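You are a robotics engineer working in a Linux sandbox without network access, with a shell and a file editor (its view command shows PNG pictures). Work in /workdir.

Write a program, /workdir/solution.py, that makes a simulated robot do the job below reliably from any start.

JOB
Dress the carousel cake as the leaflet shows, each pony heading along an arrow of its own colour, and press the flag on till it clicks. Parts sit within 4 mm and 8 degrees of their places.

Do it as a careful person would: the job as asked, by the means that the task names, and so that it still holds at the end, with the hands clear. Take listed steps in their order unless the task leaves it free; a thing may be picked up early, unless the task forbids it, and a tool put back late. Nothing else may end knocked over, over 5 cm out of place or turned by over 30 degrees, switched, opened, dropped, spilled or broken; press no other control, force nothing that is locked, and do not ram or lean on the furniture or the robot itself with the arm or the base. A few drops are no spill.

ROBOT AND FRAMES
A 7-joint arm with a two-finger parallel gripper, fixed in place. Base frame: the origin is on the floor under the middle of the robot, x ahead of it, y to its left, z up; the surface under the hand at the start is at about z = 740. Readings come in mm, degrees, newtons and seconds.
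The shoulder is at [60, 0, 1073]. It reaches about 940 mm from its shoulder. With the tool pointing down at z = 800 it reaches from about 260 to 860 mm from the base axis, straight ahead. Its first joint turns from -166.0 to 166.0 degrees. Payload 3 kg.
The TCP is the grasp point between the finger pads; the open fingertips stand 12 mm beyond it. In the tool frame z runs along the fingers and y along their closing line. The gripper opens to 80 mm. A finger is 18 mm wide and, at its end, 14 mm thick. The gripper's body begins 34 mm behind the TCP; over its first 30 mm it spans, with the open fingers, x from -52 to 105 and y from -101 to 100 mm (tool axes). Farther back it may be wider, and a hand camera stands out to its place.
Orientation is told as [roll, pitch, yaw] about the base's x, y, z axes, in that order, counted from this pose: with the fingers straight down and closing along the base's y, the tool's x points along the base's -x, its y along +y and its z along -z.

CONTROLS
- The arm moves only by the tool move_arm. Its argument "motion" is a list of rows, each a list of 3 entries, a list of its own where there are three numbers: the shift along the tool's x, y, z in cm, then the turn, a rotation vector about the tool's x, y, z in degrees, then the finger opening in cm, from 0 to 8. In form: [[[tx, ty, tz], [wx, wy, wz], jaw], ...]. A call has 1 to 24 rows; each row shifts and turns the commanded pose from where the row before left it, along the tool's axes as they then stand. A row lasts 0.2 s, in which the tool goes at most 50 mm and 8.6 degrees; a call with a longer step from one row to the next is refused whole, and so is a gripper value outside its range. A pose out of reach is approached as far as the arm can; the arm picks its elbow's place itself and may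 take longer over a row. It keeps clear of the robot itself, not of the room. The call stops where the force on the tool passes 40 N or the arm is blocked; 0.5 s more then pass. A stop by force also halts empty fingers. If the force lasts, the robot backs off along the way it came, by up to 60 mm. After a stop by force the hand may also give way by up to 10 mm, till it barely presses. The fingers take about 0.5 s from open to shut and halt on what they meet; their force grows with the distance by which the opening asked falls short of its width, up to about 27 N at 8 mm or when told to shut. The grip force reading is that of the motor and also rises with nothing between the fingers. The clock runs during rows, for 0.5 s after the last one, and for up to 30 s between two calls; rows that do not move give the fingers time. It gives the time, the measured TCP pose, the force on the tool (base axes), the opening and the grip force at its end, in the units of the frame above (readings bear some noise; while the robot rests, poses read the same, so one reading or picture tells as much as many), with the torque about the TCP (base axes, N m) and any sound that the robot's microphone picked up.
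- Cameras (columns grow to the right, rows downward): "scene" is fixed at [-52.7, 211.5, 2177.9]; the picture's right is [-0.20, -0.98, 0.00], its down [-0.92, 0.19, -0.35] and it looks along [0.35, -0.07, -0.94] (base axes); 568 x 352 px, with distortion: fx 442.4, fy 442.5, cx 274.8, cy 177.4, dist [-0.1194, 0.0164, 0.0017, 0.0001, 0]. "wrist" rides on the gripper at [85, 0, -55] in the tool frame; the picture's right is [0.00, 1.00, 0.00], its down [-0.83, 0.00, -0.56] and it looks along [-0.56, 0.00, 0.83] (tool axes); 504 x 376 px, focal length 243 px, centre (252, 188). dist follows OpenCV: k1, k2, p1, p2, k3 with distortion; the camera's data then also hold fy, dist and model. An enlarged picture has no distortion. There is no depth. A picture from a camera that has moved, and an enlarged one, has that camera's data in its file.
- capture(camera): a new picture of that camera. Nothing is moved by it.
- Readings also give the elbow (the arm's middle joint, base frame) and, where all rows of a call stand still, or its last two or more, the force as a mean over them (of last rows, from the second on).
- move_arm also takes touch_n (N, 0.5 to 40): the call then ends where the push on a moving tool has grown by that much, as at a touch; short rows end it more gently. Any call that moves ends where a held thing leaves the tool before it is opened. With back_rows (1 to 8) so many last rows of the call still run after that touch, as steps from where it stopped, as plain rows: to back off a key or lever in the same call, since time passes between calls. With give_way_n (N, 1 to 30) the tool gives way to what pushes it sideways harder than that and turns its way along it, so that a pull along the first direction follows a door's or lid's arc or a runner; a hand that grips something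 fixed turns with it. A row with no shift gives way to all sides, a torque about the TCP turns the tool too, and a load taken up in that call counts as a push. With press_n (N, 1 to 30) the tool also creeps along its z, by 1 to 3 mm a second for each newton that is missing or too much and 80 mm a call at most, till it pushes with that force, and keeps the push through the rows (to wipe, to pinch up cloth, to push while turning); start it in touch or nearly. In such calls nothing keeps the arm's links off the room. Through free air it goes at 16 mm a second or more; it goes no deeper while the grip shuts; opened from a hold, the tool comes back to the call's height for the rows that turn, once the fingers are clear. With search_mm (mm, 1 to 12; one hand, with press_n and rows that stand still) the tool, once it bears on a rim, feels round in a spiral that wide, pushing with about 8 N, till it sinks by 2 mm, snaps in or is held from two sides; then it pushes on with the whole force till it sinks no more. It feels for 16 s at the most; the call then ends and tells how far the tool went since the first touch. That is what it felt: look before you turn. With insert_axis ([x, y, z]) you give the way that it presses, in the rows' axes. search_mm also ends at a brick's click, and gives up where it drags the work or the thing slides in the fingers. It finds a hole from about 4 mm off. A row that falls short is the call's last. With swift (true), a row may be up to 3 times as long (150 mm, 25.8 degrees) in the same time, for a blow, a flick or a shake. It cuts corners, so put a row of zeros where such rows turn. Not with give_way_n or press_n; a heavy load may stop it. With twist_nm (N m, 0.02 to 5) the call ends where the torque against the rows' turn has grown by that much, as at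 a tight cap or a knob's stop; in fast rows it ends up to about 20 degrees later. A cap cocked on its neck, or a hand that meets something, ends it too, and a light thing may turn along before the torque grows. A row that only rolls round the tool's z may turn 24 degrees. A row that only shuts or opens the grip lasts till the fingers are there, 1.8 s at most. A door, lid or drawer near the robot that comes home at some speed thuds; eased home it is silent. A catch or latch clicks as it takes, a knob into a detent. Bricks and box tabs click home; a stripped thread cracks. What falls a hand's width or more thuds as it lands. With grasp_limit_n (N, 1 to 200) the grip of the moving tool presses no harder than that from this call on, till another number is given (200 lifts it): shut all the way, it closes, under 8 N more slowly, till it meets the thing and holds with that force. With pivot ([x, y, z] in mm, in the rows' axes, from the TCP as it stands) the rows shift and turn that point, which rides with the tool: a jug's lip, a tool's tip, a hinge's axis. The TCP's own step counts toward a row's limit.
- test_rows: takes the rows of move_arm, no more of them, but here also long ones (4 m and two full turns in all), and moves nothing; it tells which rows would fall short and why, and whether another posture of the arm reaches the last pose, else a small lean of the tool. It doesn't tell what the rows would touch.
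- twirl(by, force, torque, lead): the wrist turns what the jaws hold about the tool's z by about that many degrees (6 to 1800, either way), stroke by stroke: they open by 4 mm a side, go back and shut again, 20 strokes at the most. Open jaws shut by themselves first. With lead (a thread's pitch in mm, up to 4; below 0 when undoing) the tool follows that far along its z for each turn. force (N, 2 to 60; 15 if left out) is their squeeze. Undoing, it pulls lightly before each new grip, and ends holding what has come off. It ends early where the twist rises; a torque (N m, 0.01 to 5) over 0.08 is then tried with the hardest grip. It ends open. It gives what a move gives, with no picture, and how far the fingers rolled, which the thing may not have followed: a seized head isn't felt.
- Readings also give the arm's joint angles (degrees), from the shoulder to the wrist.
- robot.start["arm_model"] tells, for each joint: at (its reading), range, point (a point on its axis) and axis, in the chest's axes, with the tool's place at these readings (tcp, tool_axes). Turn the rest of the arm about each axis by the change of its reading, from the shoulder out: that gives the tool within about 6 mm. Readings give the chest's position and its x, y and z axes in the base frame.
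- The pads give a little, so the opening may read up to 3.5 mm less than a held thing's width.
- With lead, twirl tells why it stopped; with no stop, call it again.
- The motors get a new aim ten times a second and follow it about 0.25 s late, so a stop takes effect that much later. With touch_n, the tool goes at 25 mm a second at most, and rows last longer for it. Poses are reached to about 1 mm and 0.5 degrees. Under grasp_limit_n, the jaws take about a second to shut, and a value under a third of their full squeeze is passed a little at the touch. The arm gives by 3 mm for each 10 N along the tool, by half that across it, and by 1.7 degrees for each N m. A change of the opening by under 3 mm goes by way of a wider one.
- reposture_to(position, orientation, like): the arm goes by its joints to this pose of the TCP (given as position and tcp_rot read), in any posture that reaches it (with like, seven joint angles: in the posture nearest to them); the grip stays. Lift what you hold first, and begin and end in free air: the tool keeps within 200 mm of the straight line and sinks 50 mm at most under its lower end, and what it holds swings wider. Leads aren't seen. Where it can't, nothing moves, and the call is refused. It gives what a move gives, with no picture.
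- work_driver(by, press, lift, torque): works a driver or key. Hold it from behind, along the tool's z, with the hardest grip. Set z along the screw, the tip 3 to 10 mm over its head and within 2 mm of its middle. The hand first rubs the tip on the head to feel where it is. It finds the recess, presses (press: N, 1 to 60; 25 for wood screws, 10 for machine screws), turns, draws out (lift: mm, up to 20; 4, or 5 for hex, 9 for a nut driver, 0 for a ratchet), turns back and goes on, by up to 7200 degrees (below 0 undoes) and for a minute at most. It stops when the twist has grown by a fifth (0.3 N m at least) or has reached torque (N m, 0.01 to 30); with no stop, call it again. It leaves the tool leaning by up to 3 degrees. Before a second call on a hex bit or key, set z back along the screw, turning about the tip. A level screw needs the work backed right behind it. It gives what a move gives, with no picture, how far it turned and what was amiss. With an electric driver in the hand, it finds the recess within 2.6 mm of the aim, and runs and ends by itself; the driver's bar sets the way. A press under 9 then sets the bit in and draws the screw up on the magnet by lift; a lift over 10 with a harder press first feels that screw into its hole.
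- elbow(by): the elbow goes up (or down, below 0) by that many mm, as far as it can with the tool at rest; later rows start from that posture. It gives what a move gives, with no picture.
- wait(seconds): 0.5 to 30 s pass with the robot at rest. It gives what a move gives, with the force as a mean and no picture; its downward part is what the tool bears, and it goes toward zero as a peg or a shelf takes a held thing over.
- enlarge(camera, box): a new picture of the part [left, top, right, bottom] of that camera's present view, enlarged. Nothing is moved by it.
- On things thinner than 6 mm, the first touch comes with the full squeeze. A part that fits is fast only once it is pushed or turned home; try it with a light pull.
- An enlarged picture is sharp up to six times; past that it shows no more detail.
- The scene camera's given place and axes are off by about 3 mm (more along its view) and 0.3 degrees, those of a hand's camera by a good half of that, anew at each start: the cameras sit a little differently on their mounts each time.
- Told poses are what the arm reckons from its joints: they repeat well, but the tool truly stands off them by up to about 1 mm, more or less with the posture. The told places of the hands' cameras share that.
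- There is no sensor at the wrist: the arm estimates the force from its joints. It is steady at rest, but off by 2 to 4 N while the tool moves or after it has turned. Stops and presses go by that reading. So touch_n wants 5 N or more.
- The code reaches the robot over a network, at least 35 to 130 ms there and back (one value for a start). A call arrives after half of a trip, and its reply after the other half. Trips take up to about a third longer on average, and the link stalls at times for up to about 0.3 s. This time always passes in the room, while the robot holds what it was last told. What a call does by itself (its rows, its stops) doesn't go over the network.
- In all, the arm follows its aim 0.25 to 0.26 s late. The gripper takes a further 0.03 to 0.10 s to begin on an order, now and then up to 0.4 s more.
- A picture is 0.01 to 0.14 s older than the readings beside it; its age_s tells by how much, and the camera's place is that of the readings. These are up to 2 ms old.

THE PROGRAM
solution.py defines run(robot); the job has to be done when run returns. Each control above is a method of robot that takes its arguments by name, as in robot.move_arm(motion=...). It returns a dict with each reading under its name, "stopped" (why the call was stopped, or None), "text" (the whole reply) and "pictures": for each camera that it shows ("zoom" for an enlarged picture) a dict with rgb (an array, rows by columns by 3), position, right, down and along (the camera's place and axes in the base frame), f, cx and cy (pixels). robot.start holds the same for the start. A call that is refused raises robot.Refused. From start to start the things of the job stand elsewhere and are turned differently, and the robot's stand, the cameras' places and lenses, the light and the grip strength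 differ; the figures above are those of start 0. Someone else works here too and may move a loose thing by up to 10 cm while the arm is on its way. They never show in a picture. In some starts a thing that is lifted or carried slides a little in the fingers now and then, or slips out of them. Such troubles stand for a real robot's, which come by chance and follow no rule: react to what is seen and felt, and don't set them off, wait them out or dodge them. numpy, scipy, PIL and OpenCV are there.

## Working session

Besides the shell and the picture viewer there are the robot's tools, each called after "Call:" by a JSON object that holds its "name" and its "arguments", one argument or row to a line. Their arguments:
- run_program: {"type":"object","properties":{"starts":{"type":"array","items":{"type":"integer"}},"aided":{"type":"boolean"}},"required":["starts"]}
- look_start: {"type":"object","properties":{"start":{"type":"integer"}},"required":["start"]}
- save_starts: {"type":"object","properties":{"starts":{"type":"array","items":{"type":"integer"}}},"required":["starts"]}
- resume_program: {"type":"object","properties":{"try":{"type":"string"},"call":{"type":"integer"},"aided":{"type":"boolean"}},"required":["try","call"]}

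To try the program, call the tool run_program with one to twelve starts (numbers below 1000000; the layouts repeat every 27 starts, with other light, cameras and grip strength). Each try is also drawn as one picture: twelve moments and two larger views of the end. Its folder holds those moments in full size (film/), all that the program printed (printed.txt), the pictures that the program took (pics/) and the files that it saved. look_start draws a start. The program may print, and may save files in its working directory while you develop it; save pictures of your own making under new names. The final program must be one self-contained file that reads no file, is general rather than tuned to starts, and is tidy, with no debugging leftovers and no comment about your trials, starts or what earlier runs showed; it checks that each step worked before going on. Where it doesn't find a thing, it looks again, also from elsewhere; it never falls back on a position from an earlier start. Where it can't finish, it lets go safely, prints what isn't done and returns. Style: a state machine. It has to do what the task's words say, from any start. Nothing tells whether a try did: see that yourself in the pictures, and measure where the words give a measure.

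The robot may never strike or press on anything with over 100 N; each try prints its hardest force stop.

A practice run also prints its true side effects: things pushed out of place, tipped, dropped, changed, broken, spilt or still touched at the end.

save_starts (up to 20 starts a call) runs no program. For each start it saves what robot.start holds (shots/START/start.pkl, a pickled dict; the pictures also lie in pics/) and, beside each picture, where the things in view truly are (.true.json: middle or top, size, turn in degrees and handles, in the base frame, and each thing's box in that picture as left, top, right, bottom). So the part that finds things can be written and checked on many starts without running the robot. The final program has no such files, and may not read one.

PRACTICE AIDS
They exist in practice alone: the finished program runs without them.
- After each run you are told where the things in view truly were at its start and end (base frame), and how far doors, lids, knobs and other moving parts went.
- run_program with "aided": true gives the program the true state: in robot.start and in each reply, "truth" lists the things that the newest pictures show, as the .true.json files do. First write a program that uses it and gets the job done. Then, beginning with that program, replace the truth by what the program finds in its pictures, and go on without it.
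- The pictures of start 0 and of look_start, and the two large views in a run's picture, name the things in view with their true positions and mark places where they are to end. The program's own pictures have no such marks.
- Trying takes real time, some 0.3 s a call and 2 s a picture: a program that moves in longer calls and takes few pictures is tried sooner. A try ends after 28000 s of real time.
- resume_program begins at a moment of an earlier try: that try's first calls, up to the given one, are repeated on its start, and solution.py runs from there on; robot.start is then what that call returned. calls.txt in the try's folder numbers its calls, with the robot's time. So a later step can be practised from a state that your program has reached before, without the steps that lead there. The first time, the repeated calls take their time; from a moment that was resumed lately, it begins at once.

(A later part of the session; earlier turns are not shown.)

```bash
cd /workdir; cat src/a_geometry.py src/b_planning.py
```

```text
"""Dress the carousel cake: pole, ponies, candy sticks, canopy, bead and flag, in the leaflet's order.

Lengths are in mm and angles in degrees, in the robot's base frame unless a name says otherwise.
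"""
import copy
import functools
import itertools

import cv2
import numpy as np
from scipy import ndimage
from scipy.optimize import least_squares
from scipy.spatial.transform import Rotation

# ----------------------------------------------------------------------------------------------
# Sizes of the kit
# ----------------------------------------------------------------------------------------------
TABLE_Z = 740.0
BOARD_THICKNESS = 12.0
BOARD_HALF = (143.0, 440.0)
CAKE_HEIGHT = 78.0
RING_RADIUS = 70.0
HOLE_DEPTH = 26.0
TAB_DEPTH = 14.0
POLE_LENGTH = 222.0
POLE_SHOULDER = 162.0
STICK_LENGTH = 135.0
CANOPY_HEIGHT = 72.0
BEAD_HEIGHT = 20.0
FLAG_HEIGHT = 68.0
PONY_OUTLINE = np.array([
    (-13, 0), (13, 0), (13, 14), (17.8, 14), (17.8, 17.7), (13.8, 19), (12.9, 29.7), (16, 35), (17, 42.9), (22, 39.9),
    (24.7, 42.3), (24.95, 45.4), (18, 54.5), (17.5, 58.5), (16.2, 59.2), (13.9, 56.6), (8.9, 55.4), (5, 49.7),
    (2.3, 41.65), (-6.2, 41.6), (-13, 43.4), (-17, 42), (-21.3, 44.05), (-24.9, 39.6), (-25, 29.5), (-22.3, 29.3),
    (-20.7, 37.2), (-17.6, 34), (-16, 28), (-16.5, 20), (-17.8, 17.7), (-17.8, 14), (-13, 14)])

UP = np.array([0.0, 0.0, 1.0])
TOOL_DOWN = np.diag([-1.0, 1.0, -1.0])


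# ----------------------------------------------------------------------------------------------
# Geometry
# ----------------------------------------------------------------------------------------------
def heading(angle):
    """The level unit vector at this angle from the base's x."""
    angle = np.radians(angle)
    return np.stack([np.cos(angle), np.sin(angle), np.zeros_like(angle)], -1)


def bearing(vector):
    return np.degrees(np.arctan2(vector[..., 1], vector[..., 0]))


def wrap(angle, period=360.0):
    return (angle + period / 2) % period - period / 2


def unit(vector):
    return vector / np.maximum(np.linalg.norm(vector, axis=-1, keepdims=True), 1e-9)


def rotation(vector):
    return Rotation.from_rotvec(vector, degrees=True).as_matrix()


def rotation_vector(matrix):
    return Rotation.from_matrix(matrix).as_rotvec(degrees=True)


def pose(position=(0, 0, 0), axes=None):
    result = np.eye(4)
    result[:3, 3] = position
    if axes is not None:
        result[:3, :3] = axes
    return result


def upright(position, yaw=0.0):
    return pose(position, rotation(UP * yaw))


def tool_pose(position, yaw, pitch=0.0, roll=0.0):
    """A pose of the tool; with a positive pitch the hand leans along the yaw and its camera rises."""
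    return pose(position, Rotation.from_euler('xyz', [roll, pitch, yaw], degrees=True).as_matrix() @ TOOL_DOWN)


def shifted(frame, shift):
    result = np.array(frame)
    result[..., :3, 3] += shift
    return result


def inverse(frame):
    return np.linalg.inv(frame)


def transform(frame, points):
    return points @ np.swapaxes(frame[..., :3, :3], -1, -2) + frame[..., None, :3, 3]


def place_of(frame):
    return frame[..., :3, 3]


def yaw_of(frame):
    return bearing(frame[..., :3, 0])


def tilt_of(frame):
    return np.degrees(np.arccos(np.clip(frame[..., 2, 2], -1, 1)))


def circle(radius, height, count):
    return heading(np.arange(count) * 360.0 / count) * radius + UP * height


def along_outline(corners, spacing, closed=True):
    """Points spaced along a polygon, with the direction of the side that each lies on."""
    points, directions = [], []
    for start, end in zip(corners, np.roll(corners, -1, 0) if closed else corners[1:]):
        count = max(1, int(round(np.linalg.norm(end - start) / spacing)))
        points.append(start + np.outer((np.arange(count) + 0.5) / count, end - start))
        directions.append(np.tile(unit(end - start), (count, 1)))
    return np.vstack(points), np.vstack(directions)


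def in_xz(points, y=0.0):
    return np.column_stack([points[:, 0], np.full(len(points), y), points[:, 1]])


# ----------------------------------------------------------------------------------------------
# Solid shapes, as rows of balls (x, y, z, radius) in each thing's own frame
# ----------------------------------------------------------------------------------------------
def balls(points, radius):
    return np.column_stack([points, np.full(len(points), float(radius))])


def rod(bottom, top, radius):
    heights = np.linspace(bottom + radius, top - radius, int((top - bottom) / radius) + 1)
    return balls(np.outer(heights, UP), radius)


def hoops(*rings):
    return np.vstack([balls(circle(radius, height, int(radius * 6.3 / size) + 1), size)
                      for radius, height, size in rings])


def slab(xs, ys, z, size):
    return balls(np.array([(x, y, z) for x in np.arange(xs[0], xs[1] + 1, size)
                           for y in np.arange(ys[0], ys[1] + 1, size)]), size)


def placed(frame, shape):
    return np.column_stack([transform(frame, shape[:, :3]), shape[:, 3]])


SHAPES = {
    'cake': hoops((94, 76, 6), (88, 62, 10), (88, 45, 10), (88, 30, 10), (92, 14, 10), (110, 5, 6),
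                  (76, 66, 12), (58, 66, 12), (40, 66, 12), (20, 66, 12)),
    'pole': np.vstack([rod(0, POLE_SHOULDER + 4, 8), rod(POLE_SHOULDER, POLE_LENGTH, 4)]),
    'stand': slab((-14, 14), (-14, 14), 13, 9.3),
    'stick': rod(0, STICK_LENGTH, 5),
    'pony': np.vstack([balls(in_xz(along_outline(PONY_OUTLINE, 5)[0], y), 0.5) for y in (-3.5, 3.5)]),
    'canopy': np.vstack([hoops((87, 6, 6), (87, 16, 6), (72, 20, 8), (58, 26, 8), (44, 32, 8), (28, 39, 8)),
                         rod(40, CANOPY_HEIGHT + 2, 13)]),
    'bead': balls(np.array([[0, 0, BEAD_HEIGHT / 2]]), 12.5),
    'flag': np.vstack([rod(-2, 29, 8), rod(24, FLAG_HEIGHT, 3),
                       balls(in_xz(np.array([(8, 60), (8, 48), (18, 57), (18, 51), (27, 54), (35, 54)])), 3)]),
}


def furniture(board):
    """The leaflet on its easel behind the board, as balls."""
    rise, across = np.meshgrid(np.arange(0, 301, 15.0), np.arange(-520, -99, 15.0))
    sheet = np.column_stack([163 + 0.52 * rise.ravel(), across.ravel(), 0.86 * rise.ravel() - BOARD_THICKNESS - 4])
    return placed(board, balls(sheet, 11))


# ----------------------------------------------------------------------------------------------
# The arm's kinematics and its room to move
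# ----------------------------------------------------------------------------------------------
LINKS = ((0, 0, 0), (0, 0, -90), (0, 316, 90), (82.5, 0, 90), (-82.5, 384, -90), (0, 0, 90), (88, 0, 90))
JOINT_SIGN = np.array([1, 1, 1, -1, 1, -1, 1.0])
JOINT_ZERO = np.array([0, 0, 0, 0, 0, 180, 45.0])
FLANGE_TO_TOOL = upright((0, 0, 207), 135.0)
LINK_BALLS = {
    2: [(0, 0, -60, 62), (82, 40, 0, 64)],
    3: [(0, 0, 0, 64), (0, 0, 55, 64), (-82, 100, 0, 62)],
    4: [(0, 0, -250, 60), (0, 15, -200, 58), (0, 55, -165, 45), (0, 78, -125, 38), (0, 88, -90, 38),
        (0, 92, -55, 40), (0, 82, 0, 58), (0, 35, 0, 54)],
    5: [(0, 0, 10, 56), (45, 10, 10, 54), (88, -10, 0, 50), (88, 40, 0, 50)],
}
# Parts of the hand in the tool's frame: middle, half sizes, and widening in x per mm towards the wrist.
HAND_BOXES = np.array([
    (0, 0, -70, 25.5, 102, 36, 0.17), (-40, 0, -62, 12, 15, 19, 0), (91, 0, -63, 18, 15, 17, 0),
    (52, 0, -80, 26, 6, 14, 0), (0, 0, -135, 45, 45, 30, 0), (0, -65, -128, 40, 26, 22, 0),
    (0, 72, -114, 8, 32, 10, 0)])
CORNERS = np.array(list(itertools.product((-1.0, 1.0), repeat=3)))
SWIVELS = (0.0, -0.2, 0.2, -0.4, 0.4, -0.6, 0.6)


def hand_boxes(opening):
    fingers = [(0, side * (opening / 2 + offset), z, width, thickness, length, 0) for side in (-1, 1)
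               for offset, z, width, thickness, length in ((7, 3, 9, 7, 9), (11, -10, 10, 8, 5), (16, -24, 11, 9, 10))]
    return np.vstack([HAND_BOXES, fingers])


def hand_corners(opening):
    boxes = hand_boxes(opening)
    offsets = CORNERS[None] * boxes[:, None, 3:6]
    offsets[..., 0] -= CORNERS[None, :, 0] * offsets[..., 2] * boxes[:, None, 6]
    return (boxes[:, None, :3] + offsets).reshape(-1, 3)


def hand_gap(tool, opening, obstacles):
    """The least distance from the hand to these balls."""
    local = (obstacles[:, :3] - tool[:3, 3]) @ tool[:3, :3]
    near = np.linalg.norm(local + UP * 70, axis=1) < 175
    if not near.any():
        return 50.0
    boxes = hand_boxes(opening)
    offset = local[near, None, :] - boxes[None, :, :3]
    outside = np.abs(offset) - boxes[None, :, 3:6]
    outside[..., 0] += np.clip(offset[..., 2], -boxes[:, 5], boxes[:, 5]) * boxes[:, 6]
    distance = np.linalg.norm(np.maximum(outside, 0), axis=2) + np.minimum(outside.max(2), 0)
    return min(50.0, (distance.min(1) - obstacles[near, 3]).min())


def ball_gap(movers, obstacles):
    """The least distance between each set of balls in movers (sets, balls, 4) and the obstacles."""
    if not len(obstacles):
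        return np.full(len(movers), 200.0)
    flat = movers.reshape(-1, 4)
    square = ((flat[:, :3] ** 2).sum(1)[:, None] + (obstacles[:, :3] ** 2).sum(1)
              - 2 * flat[:, :3] @ obstacles[:, :3].T)
    distance = (np.sqrt(np.maximum(square, 0)) - obstacles[:, 3]).min(1) - flat[:, 3]
    return distance.reshape(len(movers), -1).min(1)


class Kinematics:
    """Forward and inverse kinematics for many postures at once."""

    def __init__(self, start):
        model = start['arm_model']
        self.shoulder = np.array(start['chest position']) + model['point'][0]
        self.low, self.high = np.array(model['range'], float).T
        self.fixed = [pose((a, 0, 0), rotation([twist, 0, 0])) @ pose((0, 0, d)) for a, d, twist in LINKS]

    def frames(self, joints):
        angles = np.radians(np.atleast_2d(joints) * JOINT_SIGN + JOINT_ZERO)
        turn = np.tile(np.eye(4), angles.shape + (1, 1))
        turn[..., 0, 0] = turn[..., 1, 1] = np.cos(angles)
        turn[..., 1, 0] = np.sin(angles)
        turn[..., 0, 1] = -turn[..., 1, 0]
        frame, result = pose(self.shoulder), []
        for index, fixed in enumerate(self.fixed):
            frame = frame @ fixed @ turn[:, index]
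            result.append(frame)
        return np.stack(result + [frame @ FLANGE_TO_TOOL], 1)

    def tool(self, joints):
        return self.frames(joints)[:, 7]

    def link_balls(self, joints):
        frames = self.frames(joints)
        shapes = {link: np.array(rows, float) for link, rows in LINK_BALLS.items()}
        centres = np.concatenate([transform(frames[:, link], rows[:, :3]) for link, rows in shapes.items()], 1)
        radii = np.concatenate([rows[:, 3] for rows in shapes.values()])
        return np.dstack([centres, np.tile(radii, (len(centres), 1))])

    def margin(self, joints):
        """How far the postures are from a joint's end, or from a stretched, folded or sidelong elbow."""
        limits = np.minimum(joints - self.low, self.high - joints).min(-1)
        return np.minimum.reduce([limits, joints[..., 3] - 32, 171 - joints[..., 3], 80 - np.abs(joints[..., 2])])

    def solve(self, tools, joints, swivel=None, rounds=12):
        """Postures near the given ones that reach the tool poses; swivel leans the plane of the elbow."""
        joints = np.array(joints, float)
        for count in range(rounds + 1):
            frames = self.frames(joints)
            axes = frames[:, :7, :3, 2] * JOINT_SIGN[:, None]
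            miss = np.hstack([(place_of(tools) - place_of(frames[:, 7])) / 300,
                              np.radians(rotation_vector(tools[:, :3, :3] @ frames[:, 7, :3, :3].swapaxes(1, 2)))])
            slope = np.dstack([np.cross(axes, place_of(frames[:, 7:] - frames[:, :7])) / 300, axes])
            if count == rounds:
                return joints, np.abs(miss).max(1) < 0.002
            if swivel is not None:
                lean = np.cross(axes, axes[:, 3:4])[..., 2] * (np.arange(7) < 3)
                miss = np.column_stack([miss, swivel - axes[:, 3, 2]])
                slope = np.dstack([slope, lean])
            normal = slope.swapaxes(1, 2) @ slope + 2e-4 * np.eye(miss.shape[1])
            step = np.degrees(slope @ np.linalg.solve(normal, miss[..., None]))[..., 0]
            joints += step * np.minimum(1, 20 / (np.abs(step).max(1, keepdims=True) + 1e-9))

    def postures(self, tools, swivels=SWIVELS):
        """All postures that reach the tool poses: (index of the pose, joints, swivel)."""
        wrist = place_of(tools) - 207 * tools[:, :3, 2] - self.shoulder
        seeds = np.tile([0, 10, 0, 110, 0, 60, 0.0], (len(tools), 1))
        seeds[:, 0] = bearing(wrist)
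        seeds[:, 6] = seeds[:, 0] - bearing(tools[:, :3, 1]) + 90
        level, _ = self.solve(tools, seeds, 0.0, 14)
        index = np.repeat(np.arange(len(tools)), len(swivels))
        swivel = np.tile(swivels, len(tools))
        joints, reached = self.solve(tools[index], level[index], swivel, 14)
        middle = (self.low + self.high) / 2
        joints = middle + wrap(joints - middle)
        good = reached & (self.margin(joints) > 4)
        return index[good], joints[good], swivel[good]


class Approach:
    """A straight way from a hover pose to a working pose, with the postures along it."""

    def __init__(self, index, tools, joints, cost):
        self.index, self.tools, self.joints, self.cost = index, tools, joints, cost

    @property
    def goal(self):
        return self.tools[0]

    @property
    def hover(self):
        return self.joints[-1]


def crowding(gap, least, wanted):
    """A cost that rises as a gap shrinks from what is wanted, and is endless below the least."""
    return np.where(gap < least, np.inf, 10 * np.clip((wanted - gap) / (wanted - least), 0, 1) ** 2)


class Planner:
    """Chooses postures and ways that keep the hand, the arm and the load off everything known."""

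    def __init__(self, start):
        self.kinematics = Kinematics(start)
        self.board = None
        self.things = {}

    def put(self, name, kind, frame):
        self.things[name] = placed(frame, SHAPES[kind])

    def imagining(self, things):
        """A planner for the same room with other things in it."""
        other = copy.copy(self)
        other.things = things
        return other

    def obstacles(self, ignore=()):
        shapes = [shape for name, shape in self.things.items() if name not in ignore]
        return np.vstack(shapes + [np.zeros((0, 4))])

    def room_gap(self, points, radii=0.0):
        """The least distance from each set of points to the table, the board and the wall behind them."""
        if self.board is None:
            return (points[..., 2] - radii - TABLE_Z - 280).min(-1)
        local = transform(inverse(self.board), points)
        over_board = (np.abs(local[..., :2]) < np.add(BOARD_HALF, 4)).all(-1)
        floor = local[..., 2] + np.where(over_board, 0, BOARD_THICKNESS)
        return (np.minimum(floor, 345 - local[..., 0]) - radii).min(-1)

    def hand_gaps(self, tools, opening, obstacles):
        gaps = np.array([hand_gap(tool, opening, obstacles) for tool in tools])
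        corners = transform(tools, hand_corners(opening))
        fingers = len(HAND_BOXES) * len(CORNERS)
        return np.minimum(gaps, np.minimum(self.room_gap(corners[:, :fingers]),
                                           self.room_gap(corners[:, fingers:]) + 10))

    def arm_gaps(self, joints, obstacles):
        links = self.kinematics.link_balls(joints)
        tall = obstacles[obstacles[:, 2] + obstacles[:, 3] > (links[..., 2] - links[..., 3]).min() - 60]
        return np.minimum(ball_gap(links, tall), self.room_gap(links[..., :3], links[..., 3]))

    def approaches(self, goals, lift, opening, ignore=(), least=2.5):
        """For each goal that can be come to from straight above, the way with the best posture."""
        goals, obstacles = np.array(goals), self.obstacles(ignore)
        rises = np.unique(np.minimum(np.r_[0, 10, 22, 36:lift + 25:25], lift))
        costs = np.full(len(goals), np.inf)
        for index, goal in enumerate(goals):
            if self.hand_gaps(goal[None], opening, obstacles)[0] >= least:
                column = np.array([shifted(goal, UP * rise) for rise in rises])
                costs[index] = crowding(self.hand_gaps(column, opening, obstacles).min(), least, 16)
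        free = np.flatnonzero(np.isfinite(costs))
        if not len(free):
            return []
        which, joints, swivel = self.kinematics.postures(goals[free])
        if not len(which):
            return []
        which, track, good = free[which], [joints], np.ones(len(which), bool)
        for rise in rises[1:]:
            joints, reached = self.kinematics.solve(shifted(goals[which], UP * rise), joints, rounds=3)
            track.append(joints)
            good &= reached
        track = np.stack(track, 1)
        cost = (costs[which] + 4 * np.abs(swivel) + 0.5 * crowding(self.kinematics.margin(track).min(1), 4, 25)
                + 0.3 * crowding(np.abs(track[..., 4]).max(1) * -1.0, -150, -50))
        best = {}
        for row in np.argsort(cost):
            index = which[row]
            if good[row] and cost[row] < (best[index].cost if index in best else np.inf):
                total = cost[row] + crowding(self.arm_gaps(track[row], obstacles).min(), 8, 45)
                if total < (best[index].cost if index in best else np.inf):
                    column = np.array([shifted(goals[index], UP * rise) for rise in rises])
                    best[index] = Approach(index, column, track[row], total)
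        return sorted(best.values(), key=lambda approach: approach.cost)

    def gaps_on_way(self, start, end, opening, load):
        count = int(np.abs(end - start).max() / 2.5) + 3
        joints = start + np.outer(np.linspace(0, 1, count), end - start)
        tools, obstacles = self.kinematics.tool(joints), self.obstacles()
        gaps = np.minimum(self.hand_gaps(tools, opening, obstacles), self.arm_gaps(joints, obstacles))
        if load is not None:
            carried = np.dstack([transform(tools, load[:, :3]), np.tile(load[:, 3], (count, 1))])
            high = obstacles[obstacles[:, 2] + obstacles[:, 3] > carried[..., 2].min() - 60]
            gaps = np.minimum(gaps, np.minimum(ball_gap(carried, high), self.room_gap(carried[..., :3], load[:, 3])))
        return gaps, place_of(tools)

    def raised(self, joints, height):
        """A posture like this one with the tool at least this high, drawn in if the arm needs it."""
        tool = self.kinematics.tool(joints)[0]
        inward = -heading(bearing(place_of(tool) - self.kinematics.shoulder))
        for pull in (0, 60, 130, 200):
            goal = shifted(tool, UP * max(0, height - tool[2, 3]) + inward * pull)
            result, reached = self.kinematics.solve(goal[None], joints[None])
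            if reached[0] and self.kinematics.margin(result[0]) > 3:
                return result[0]
        return joints

    def route(self, start, end, opening, load):
        """Postures to pass through on a clear way between two postures, or None."""
        ways = [[end]]
        for height in (1120, 1200, 1280):
            first, last = self.raised(start, height), self.raised(end, height)
            ways += [[last, end], [first, end], [self.raised((start + end) / 2, height), end], [first, last, end]]
        best, best_room = None, 0.0
        for way in ways:
            legs = [self.gaps_on_way(a, b, opening, load) for a, b in zip([start] + way, way)]
            gaps, points = (np.concatenate(part) for part in zip(*legs))
            slack = [gaps[i] - 3 + 0.15 * np.linalg.norm(points - points[i], axis=1) for i in (0, -1)]
            room = (gaps - np.minimum(30, np.minimum(*slack))).min()
            if room >= 0:
                return way
            if gaps.min() > min(8, gaps[0] - 1, gaps[-1] - 1) and (best is None or room > best_room):
                best, best_room = way, room
        return best
```

```bash
cd /workdir; cat src/c_arm.py src/d1_pictures.py src/d2_models.py
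```

```text
# ----------------------------------------------------------------------------------------------
# Moving the arm
# ----------------------------------------------------------------------------------------------
class Trouble(Exception):
    """A step did not work out."""


class Dropped(Trouble):
    """The held part has left the fingers."""


class Arm:
    """Moves the tool and keeps track of the pose that it was last told to hold."""

    def __init__(self, robot, planner):
        self.robot, self.planner = robot, planner
        self.reading = robot.start
        self.aim = self.tool
        self.jaw = min(self.opening, 80.0)
        self.load = None
        self.held_width = None

    @property
    def tool(self):
        roll, pitch, yaw = self.reading['tcp_rot']
        return tool_pose(self.reading['position'], yaw, pitch, roll)

    @property
    def joints(self):
        return np.array(self.reading['joint angles'], float)

    @property
    def opening(self):
        return self.reading['opening']

    def heard(self, *sounds):
        return any(sound in str(self.reading.get('heard')) for sound in sounds)

    def _take(self, reading):
        """Keeps a reply and tells whether the call ran to its end."""
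        self.reading = reading
        if self.held_width is not None and self.opening < 0.4 * self.held_width:
            self.aim, self.load, self.held_width = self.tool, None, None
            raise Dropped('the part slipped out of the fingers')
        return not reading['stopped']

    def move(self, goal, step=40.0, rest=0, **options):
        """Goes straight to a pose; False if the call was stopped on the way."""
        start = self.aim
        shift = place_of(goal) - place_of(start)
        turn = rotation_vector(start[:3, :3].T @ goal[:3, :3])
        count = int(max(1, np.ceil(np.linalg.norm(shift) / step), np.ceil(np.linalg.norm(turn) / 7)))
        rows = [[(shift @ start[:3, :3] @ rotation(turn * index / count) / count / 10).tolist(),
                 (turn / count).tolist(), self.jaw / 10] for index in range(count)]
        rows += [[[0, 0, 0], [0, 0, 0], self.jaw / 10]] * rest
        self.aim = np.array(goal)
        for first in range(0, len(rows), 24):
            if not self._take(self.robot.move_arm(motion=rows[first:first + 24], **options)):
                way = unit(shift)
                got = (place_of(self.tool) - place_of(start)) @ way
                self.aim = shifted(goal, way * got - shift)
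                if np.linalg.norm(turn) > 2 or np.linalg.norm(place_of(self.aim) - place_of(self.tool)) > 4:
                    self.aim = self.tool
                return False
        return True

    def move_freely(self, goal, step=40.0):
        if not self.move(goal, step):
            raise Trouble(f'the arm was stopped: {self.reading["stopped"]}')

    def corrected(self, goal, point=(0, 0, 0)):
        """The pose to ask for so that a point riding with the tool gets to where it is in the goal pose."""
        point = np.array([point], float)
        miss = (transform(self.aim, point) - transform(self.tool, point))[0]
        return shifted(goal, np.clip(miss, -3, 3))

    def set_jaw(self, opening):
        self.jaw = float(opening)
        self._take(self.robot.move_arm(motion=[[[0, 0, 0], [0, 0, 0], self.jaw / 10]] * 2))

    def release(self, opening):
        self.load = self.held_width = None
        self.set_jaw(opening)

    def repose(self, joints):
        """Goes by the joints to a posture, in legs short enough to stay on the checked way."""
        start = self.joints
        count = int(np.abs((joints - start) / [35, 35, 45, 35, 60, 45, 100]).max()) + 1
        for share in np.arange(1, count + 1) / count:
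            posture = start + share * (joints - start)
            self.aim = self.planner.kinematics.tool(posture)[0]
            angles = Rotation.from_matrix(self.aim[:3, :3] @ TOOL_DOWN).as_euler('xyz', degrees=True)
            try:
                arrived = self._take(self.robot.reposture_to(
                    position=place_of(self.aim).tolist(), orientation=angles.tolist(), like=posture.tolist()))
            except self.robot.Refused as refusal:
                self.aim = self.tool
                raise Trouble(f'the move was refused: {refusal}')
            if not arrived:
                self.aim = self.tool
                raise Trouble(f'the arm was stopped: {self.reading["stopped"]}')

    def travel(self, joints):
        way = self.planner.route(self.joints, joints, max(self.opening, self.jaw), self.load)
        if way is None:
            raise Trouble('no clear way for the arm')
        for posture in way:
            if np.abs(posture - self.joints).max() > 0.3:
                self.repose(posture)


# ----------------------------------------------------------------------------------------------
# Pictures
# ----------------------------------------------------------------------------------------------
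def ramp(values, low, high):
    return np.clip((values - low) / (high - low), 0, 1)


def sample(image, pixels):
    """The image's values at pixel coordinates of shape (rows, columns, 2)."""
    if not pixels.size:
        return np.zeros(pixels.shape[:2] + image.shape[2:], np.float32)
    return cv2.remap(image, (pixels - 0.5).astype(np.float32), None, cv2.INTER_LINEAR, borderMode=cv2.BORDER_REPLICATE)


class Picture:
    """A picture with its camera; the mounting errors, as far as they are known, are shared between pictures."""

    def __init__(self, data, camera, mounting, tool, opening):
        self.rgb, self.camera, self.mounting = data['rgb'], camera, mounting
        self.tool, self.opening = tool, opening
        axes = np.column_stack([data['right'], data['down'], data['along']])
        self.told = pose(data['position'], Rotation.from_matrix(axes).as_matrix())
        self.focal = np.array([data['f'], data.get('fy', data['f'])], float)
        self.centre = np.array([data['cx'], data['cy']], float)
        self.distortion = np.array(data['dist'], float) if 'dist' in data else None
        self.size = np.array(self.rgb.shape[1::-1])

    @property
    def frame(self):
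        return self.told @ self.mounting[self.camera]

    @property
    def eye(self):
        return place_of(self.frame)

    def scale_at(self, points):
        """Pixels per mm at these points."""
        return self.focal[0] / np.maximum((points - self.eye) @ self.frame[:3, 2], 1)

    def project(self, points, frame=None):
        """Pixel coordinates of points; those that the lens cannot see land far outside."""
        frame = self.frame if frame is None else frame
        local = (np.asarray(points, float) - frame[:3, 3]) @ frame[:3, :3]
        plane = local[..., :2] / np.maximum(local[..., 2:], 1e-3)
        if self.distortion is not None:
            k1, k2, p1, p2, k3 = self.distortion
            square = np.minimum((plane ** 2).sum(-1, keepdims=True), 2.0)
            plane = (plane * (1 + square * (k1 + square * (k2 + square * k3)) + 2 * (plane @ [p2, p1])[..., None])
                     + square * [p2, p1])
        return np.clip(plane * self.focal + self.centre, -1e4, 1e4)

    def clear(self):
        """Where the picture shows the room rather than its border or the fingers."""
        mask = np.zeros(self.rgb.shape[:2], np.uint8)
        mask[3:-3, 3:-3] = 1
        corners = hand_corners(self.opening + 5).reshape(-1, len(CORNERS), 3)
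        for box in corners[len(HAND_BOXES):] if self.camera == 'wrist' else corners:
            cv2.fillConvexPoly(mask, cv2.convexHull(self.project(transform(self.tool, box)).astype(np.int32)), 0)
        return mask.astype(bool)

    def look_up(self, image, pixels):
        cells = np.clip(pixels, 0, self.size - 1).astype(int)
        return image[cells[..., 1], cells[..., 0]]

    def shows(self, pixels):
        return self.look_up(self.clear, pixels)

    def opponent(self):
        """Brightness and two colour differences, lightly smoothed."""
        mix = np.array([(0.33, 0.34, 0.33), (1.0, -1.0, 0.0), (0.0, 0.8, -0.8)], np.float32)
        return cv2.GaussianBlur(self.rgb.astype(np.float32) @ mix.T, (0, 0), 0.7)

    def paints(self):
        """How well each pixel fits the paints of the kit, from 0 to 1, whatever its brightness."""
        red, green, blue = np.log(cv2.GaussianBlur(self.rgb.astype(np.float32), (0, 0), 0.6) + 6).transpose(2, 0, 1)
        rosy, warm = red + blue - 2 * green, red - blue
        return {'pink': ramp(rosy, 0.2, 0.5),
                'yellow': ramp(rosy, -0.42, -0.65) * ramp(warm, 1.1, 1.45),
                'blue': ramp(warm, 0.6, 0.3) * ramp(np.abs(rosy), 0.4, 0.25),
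                'green': ramp(green - red, 0.1, 0.25) * ramp(rosy, -0.2, -0.45)}

    def grain(self):
        """The direction across the edge at each pixel, as a complex number of twice its angle."""
        across, down = (cv2.Sobel(self.opponent, cv2.CV_32F, dx, 1 - dx) / 8 for dx in (1, 0))
        floor = (0.025 * (self.opponent[..., 0] + 25)) ** 2
        return ((across + 1j * down) ** 2).sum(2) / ((across ** 2 + down ** 2).sum(2) + floor)


class Cameras:
    """Takes pictures, whole or enlarged round a place."""

    def __init__(self, robot, arm):
        self.robot, self.arm = robot, arm
        self.mounting = {'wrist': np.eye(4), 'scene': np.eye(4)}
        self.first = {name: self._picture(data, name) for name, data in robot.start['pictures'].items()}
        self.on_tool = inverse(arm.tool) @ self.first['wrist'].told

    def _picture(self, data, camera):
        return Picture(data, camera, self.mounting, self.arm.tool, self.arm.opening)

    def whole(self, camera='wrist'):
        return self._picture(self.robot.capture(camera=camera)['pictures'][camera], camera)

    def enlarged(self, points, camera='wrist'):
        """A picture that just holds these points."""
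        lens = self.first[camera]
        pixels = lens.project(points, self.arm.tool @ self.on_tool if camera == 'wrist' else None)
        pixels = np.clip(pixels, 0, lens.size)
        low, high = pixels.min(0), pixels.max(0)
        half = lens.size * np.clip(((high - low + 8) / lens.size).max(), 1 / 6, 1) / 2
        if half[0] > 0.45 * lens.size[0]:
            return self.whole(camera)
        middle = np.clip((low + high) / 2, half, lens.size - half)
        box = [int(round(value)) for value in (*(middle - half), *(middle + half))]
        return self._picture(self.robot.enlarge(camera=camera, box=box)['pictures']['zoom'], camera)

    def viewing_pose(self, target, distance, yaw, pitch):
        """The tool pose from which the hand's camera looks at a target."""
        tool = tool_pose((0, 0, 0), yaw, pitch)
        camera = tool @ self.on_tool
        return shifted(tool, target - camera[:3, 2] * distance - place_of(camera))


# ----------------------------------------------------------------------------------------------
# What the things look like: the edges that each shows to an eye, in the thing's own frame
# ----------------------------------------------------------------------------------------------
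def ring(radius, height, spacing=1.5):
    """Points on a level circle, with its direction at each."""
    points = circle(radius, height, int(6.3 * radius / spacing))
    return points, unit(np.cross(UP, points))


def joined(edges):
    return tuple(np.vstack(column) for column in zip(*edges))


class Marks:
    """Edges that lie on a surface."""

    def __init__(self, *edges):
        self.lines = joined(edges)

    def edges(self, eye):
        return self.lines

    def holds(self, points):
        return np.zeros(points.shape[:-1], bool)


class Turned:
    """A solid turned about z; the profile lists (radius, height) from the bottom up."""

    def __init__(self, profile, spacing=1.5):
        self.profile = np.array(profile, float)
        samples, directions = along_outline(self.profile, spacing, closed=False)
        steep = directions[:, 1] > 0.05
        self.samples, self.normals = samples[steep], directions[steep, ::-1] * [1, -1]

    def edges(self, eye):
        (radius, height), (outward, upward) = self.samples.T, self.normals.T
        cosine = (radius - upward / outward * (eye[2] - height)) / max(np.hypot(*eye[:2]), 1e-6)
        edges = []
        for side in (-1, 1):
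            level = heading(bearing(eye) + side * np.degrees(np.arccos(np.clip(cosine, -1, 1))))
            points = level * radius[:, None] + np.outer(height, UP)
            directions = unit(np.cross(level * outward[:, None] + np.outer(upward, UP), eye - points))
            edges.append((points[np.abs(cosine) < 1], directions[np.abs(cosine) < 1]))
        return joined(edges)

    def holds(self, points):
        radius = np.interp(points[..., 2], self.profile[:, 1], self.profile[:, 0], left=0, right=0)
        return np.hypot(points[..., 0], points[..., 1]) < radius - 0.3


class Ball:
    """A ball on the z axis, cut off above and below at a distance from its middle."""

    def __init__(self, radius, height, cut=np.inf):
        self.radius, self.middle, self.cut = radius, UP * height, cut

    def edges(self, eye):
        sight = eye - self.middle
        sine = self.radius / np.linalg.norm(sight)
        across = unit(np.cross(sight, [0.01, 1, 0]))
        axes = np.array([across, np.cross(unit(sight), across), unit(sight)])
        points, directions = ring(self.radius * np.sqrt(1 - sine ** 2), self.radius * sine, 1.0)
        points, directions = points @ axes, directions @ axes
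        whole = np.abs(points[:, 2]) < self.cut
        return points[whole] + self.middle, directions[whole]

    def holds(self, points):
        offsets = points - self.middle
        return (np.linalg.norm(offsets, axis=-1) < self.radius - 0.3) & (np.abs(offsets[..., 2]) < self.cut - 0.1)


class Plate:
    """An outline in the x-z plane, given a thickness along y."""

    def __init__(self, outline, thickness, spacing=1.5):
        self.outline, self.half = np.array(outline, float), thickness / 2
        points, directions = along_outline(self.outline, spacing)
        self.faces = [(in_xz(points, y), in_xz(directions)) for y in (-self.half, self.half)]
        self.across = np.linspace(0.35 - self.half, self.half - 0.35, int(thickness / 0.55))
        self.sides = np.diff(self.outline @ [1, 1j], append=self.outline[0] @ [1, 1j])
        self.origin = self.outline.min(0) - 1
        mask = np.zeros(((self.outline.max(0) + 1 - self.origin) * 8).astype(int)[::-1], np.uint8)
        cv2.fillPoly(mask, [((self.outline - self.origin) * 8).astype(np.int32)], 1)
        self.mask = ndimage.binary_erosion(mask, iterations=2).T

    def edges(self, eye):
        facing = (((eye[::2] - self.outline) @ [1, 1j]) / self.sides).imag > 0
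        sharp = np.abs(np.angle(self.sides / np.roll(self.sides, 1), deg=True)) > 25
        corners = self.outline[sharp | (facing != np.roll(facing, 1))]
        return joined(self.faces + [(in_xz(corners, y), np.tile([0, 1.0, 0], (len(corners), 1))) for y in self.across])

    def holds(self, points):
        cells = np.clip((points[..., ::2] - self.origin) * 8, 0, np.array(self.mask.shape) - 1).astype(int)
        return self.mask[cells[..., 0], cells[..., 1]] & (np.abs(points[..., 1]) < self.half - 0.1)


def visible_edges(pieces, eye):
    """The edges of the pieces that none of them hides from the eye."""
    points, directions = joined([piece.edges(eye) for piece in pieces])
    ray = points[:, None] + unit(eye - points)[:, None] * (0.5 * np.arange(28) ** 1.6)[:, None]
    hidden = np.any([piece.holds(ray).any(1) for piece in pieces], 0)
    return points[~hidden], directions[~hidden]


ARROW = np.array([(-20, -8.5), (13.9, -8.5), (13.9, -13), (27.5, 0), (13.9, 13), (13.9, 8.5), (-20, 8.5)])
SLOT = np.array([(-13.5, -4.5), (13.5, -4.5), (13.5, 4.5), (-13.5, 4.5)])


def on_icing(outline, index):
    """An outline given along an arrow, in the cake's frame."""
    arrow = upright(heading(60.0 * index) * RING_RADIUS + UP * CAKE_HEIGHT, 60 * index + 90)
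    return transform(arrow, np.pad(outline, ((0, 0), (0, 1))))


def icing_marks():
    edges = [ring(12.1, CAKE_HEIGHT, 2.5)]
    for index in range(6):
        points, directions = ring(9.2, CAKE_HEIGHT, 2.5)
        edges += [(points + heading(60.0 * index + 30) * RING_RADIUS, directions),
                  along_outline(on_icing(ARROW, index), 2.5)]
    return Marks(*edges)


def spiral(start):
    """One edge of a red stripe on a candy stick."""
    heights = np.arange(4.0, 132, 1.5)
    outward = heading((heights - start) * 360 / STRIPE_LEAD)
    return outward * 4.92 + np.outer(heights, UP), unit(np.cross(UP, outward) * 31 / STRIPE_LEAD + UP)


def on_roof(angles, radii):
    """Points on the canopy's cone."""
    return heading(angles) * radii[..., None] + UP * (49.8 - (radii[..., None] - 12.9) * 0.455)


STRIPE_LEAD = 41.5
PONY_ICING = [
    (-15.8, 19), (-10.9, 19), (-10, 29.5), (-2, 27.7), (6.8, 28.5), (8, 19), (12.9, 19), (12, 29.9), (15.2, 35.2),
    (16.3, 43.8), (21.9, 40.9), (24, 42.4), (24, 45.3), (17.1, 54.2), (16.5, 58), (14.3, 55.6), (9.5, 54.7), (5.8, 49.4),
    (3, 40.9), (-6.2, 40.75), (-13, 42.55), (-17, 41.1), (-21.1, 43.1), (-24.1, 39.2), (-24.1, 29.9), (-22.5, 30.3),
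    (-21.2, 38), (-16.9, 34.3), (-15.1, 28)]
SADDLE = [(-11.5, 40.2), (-10.5, 36.6), (-7.7, 33.8), (-4, 32.9), (-0.3, 33.8), (2.5, 36.6), (3.5, 40.2)]
MANE = [(2.9, 42), (3.9, 40.4), (5.7, 41), (8.5, 48), (12.4, 52.8), (11.9, 54.6), (9.9, 54.7), (5.5, 49.4)]
LOOKS = {
    'cake': [icing_marks()],
    'pole': [Turned([(6.5, 0), (7.9, 1.5), (7.9, 161.8), (3.95, 161.81), (3.95, 218.8), (2.5, 221.8)], 2.5),
             Marks(ring(7.9, 1.5, 0.5), ring(7.9, 161.8, 0.7), ring(3.95, 161.8, 0.7), ring(2.5, 221.8, 0.5))],
    'stick': [Turned([(3.4, 0), (4.92, 1.5), (4.92, 132.3), (3.5, 135.3)], 2.5),
              Marks(ring(4.92, 1.5, 0.4), ring(3.5, 135.3, 0.3),
                    *[spiral(start + turn * STRIPE_LEAD) for start in (15.1, 22.5) for turn in (0, 0.5)])],
    'pony': [Plate(PONY_OUTLINE, 6.44, 2.5), Plate(PONY_ICING, 7.9, 2.5), Plate(SADDLE, 8.8), Plate(MANE, 8.8)],
    'canopy': [Turned([(90.85, 14.3), (12.9, 49.8), (12.9, 71.7)]),
               Marks(ring(90.85, 14.3, 5), ring(12.9, 49.8), ring(12.9, 71.7), ring(5.1, 71.7, 1),
                     *[along_outline(on_roof(np.full(2, angle), np.array([16, 90])), 5, closed=False)
                       for angle in np.arange(0.0, 360, 30)])],
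    'bead': [Ball(12.45, 9.85, 10), Marks(ring(5.1, 19.85, 0.7))],
    'flag': [Turned([(7.9, 0), (7.9, 21), (1.95, 24.5), (1.95, 62)]), Ball(3.4, 64.3),
             Marks(ring(7.9, 0, 1), ring(7.9, 21, 1)), Plate([(2, 37.2), (37.9, 48.5), (2, 60.2)], 1.3)],
}
```

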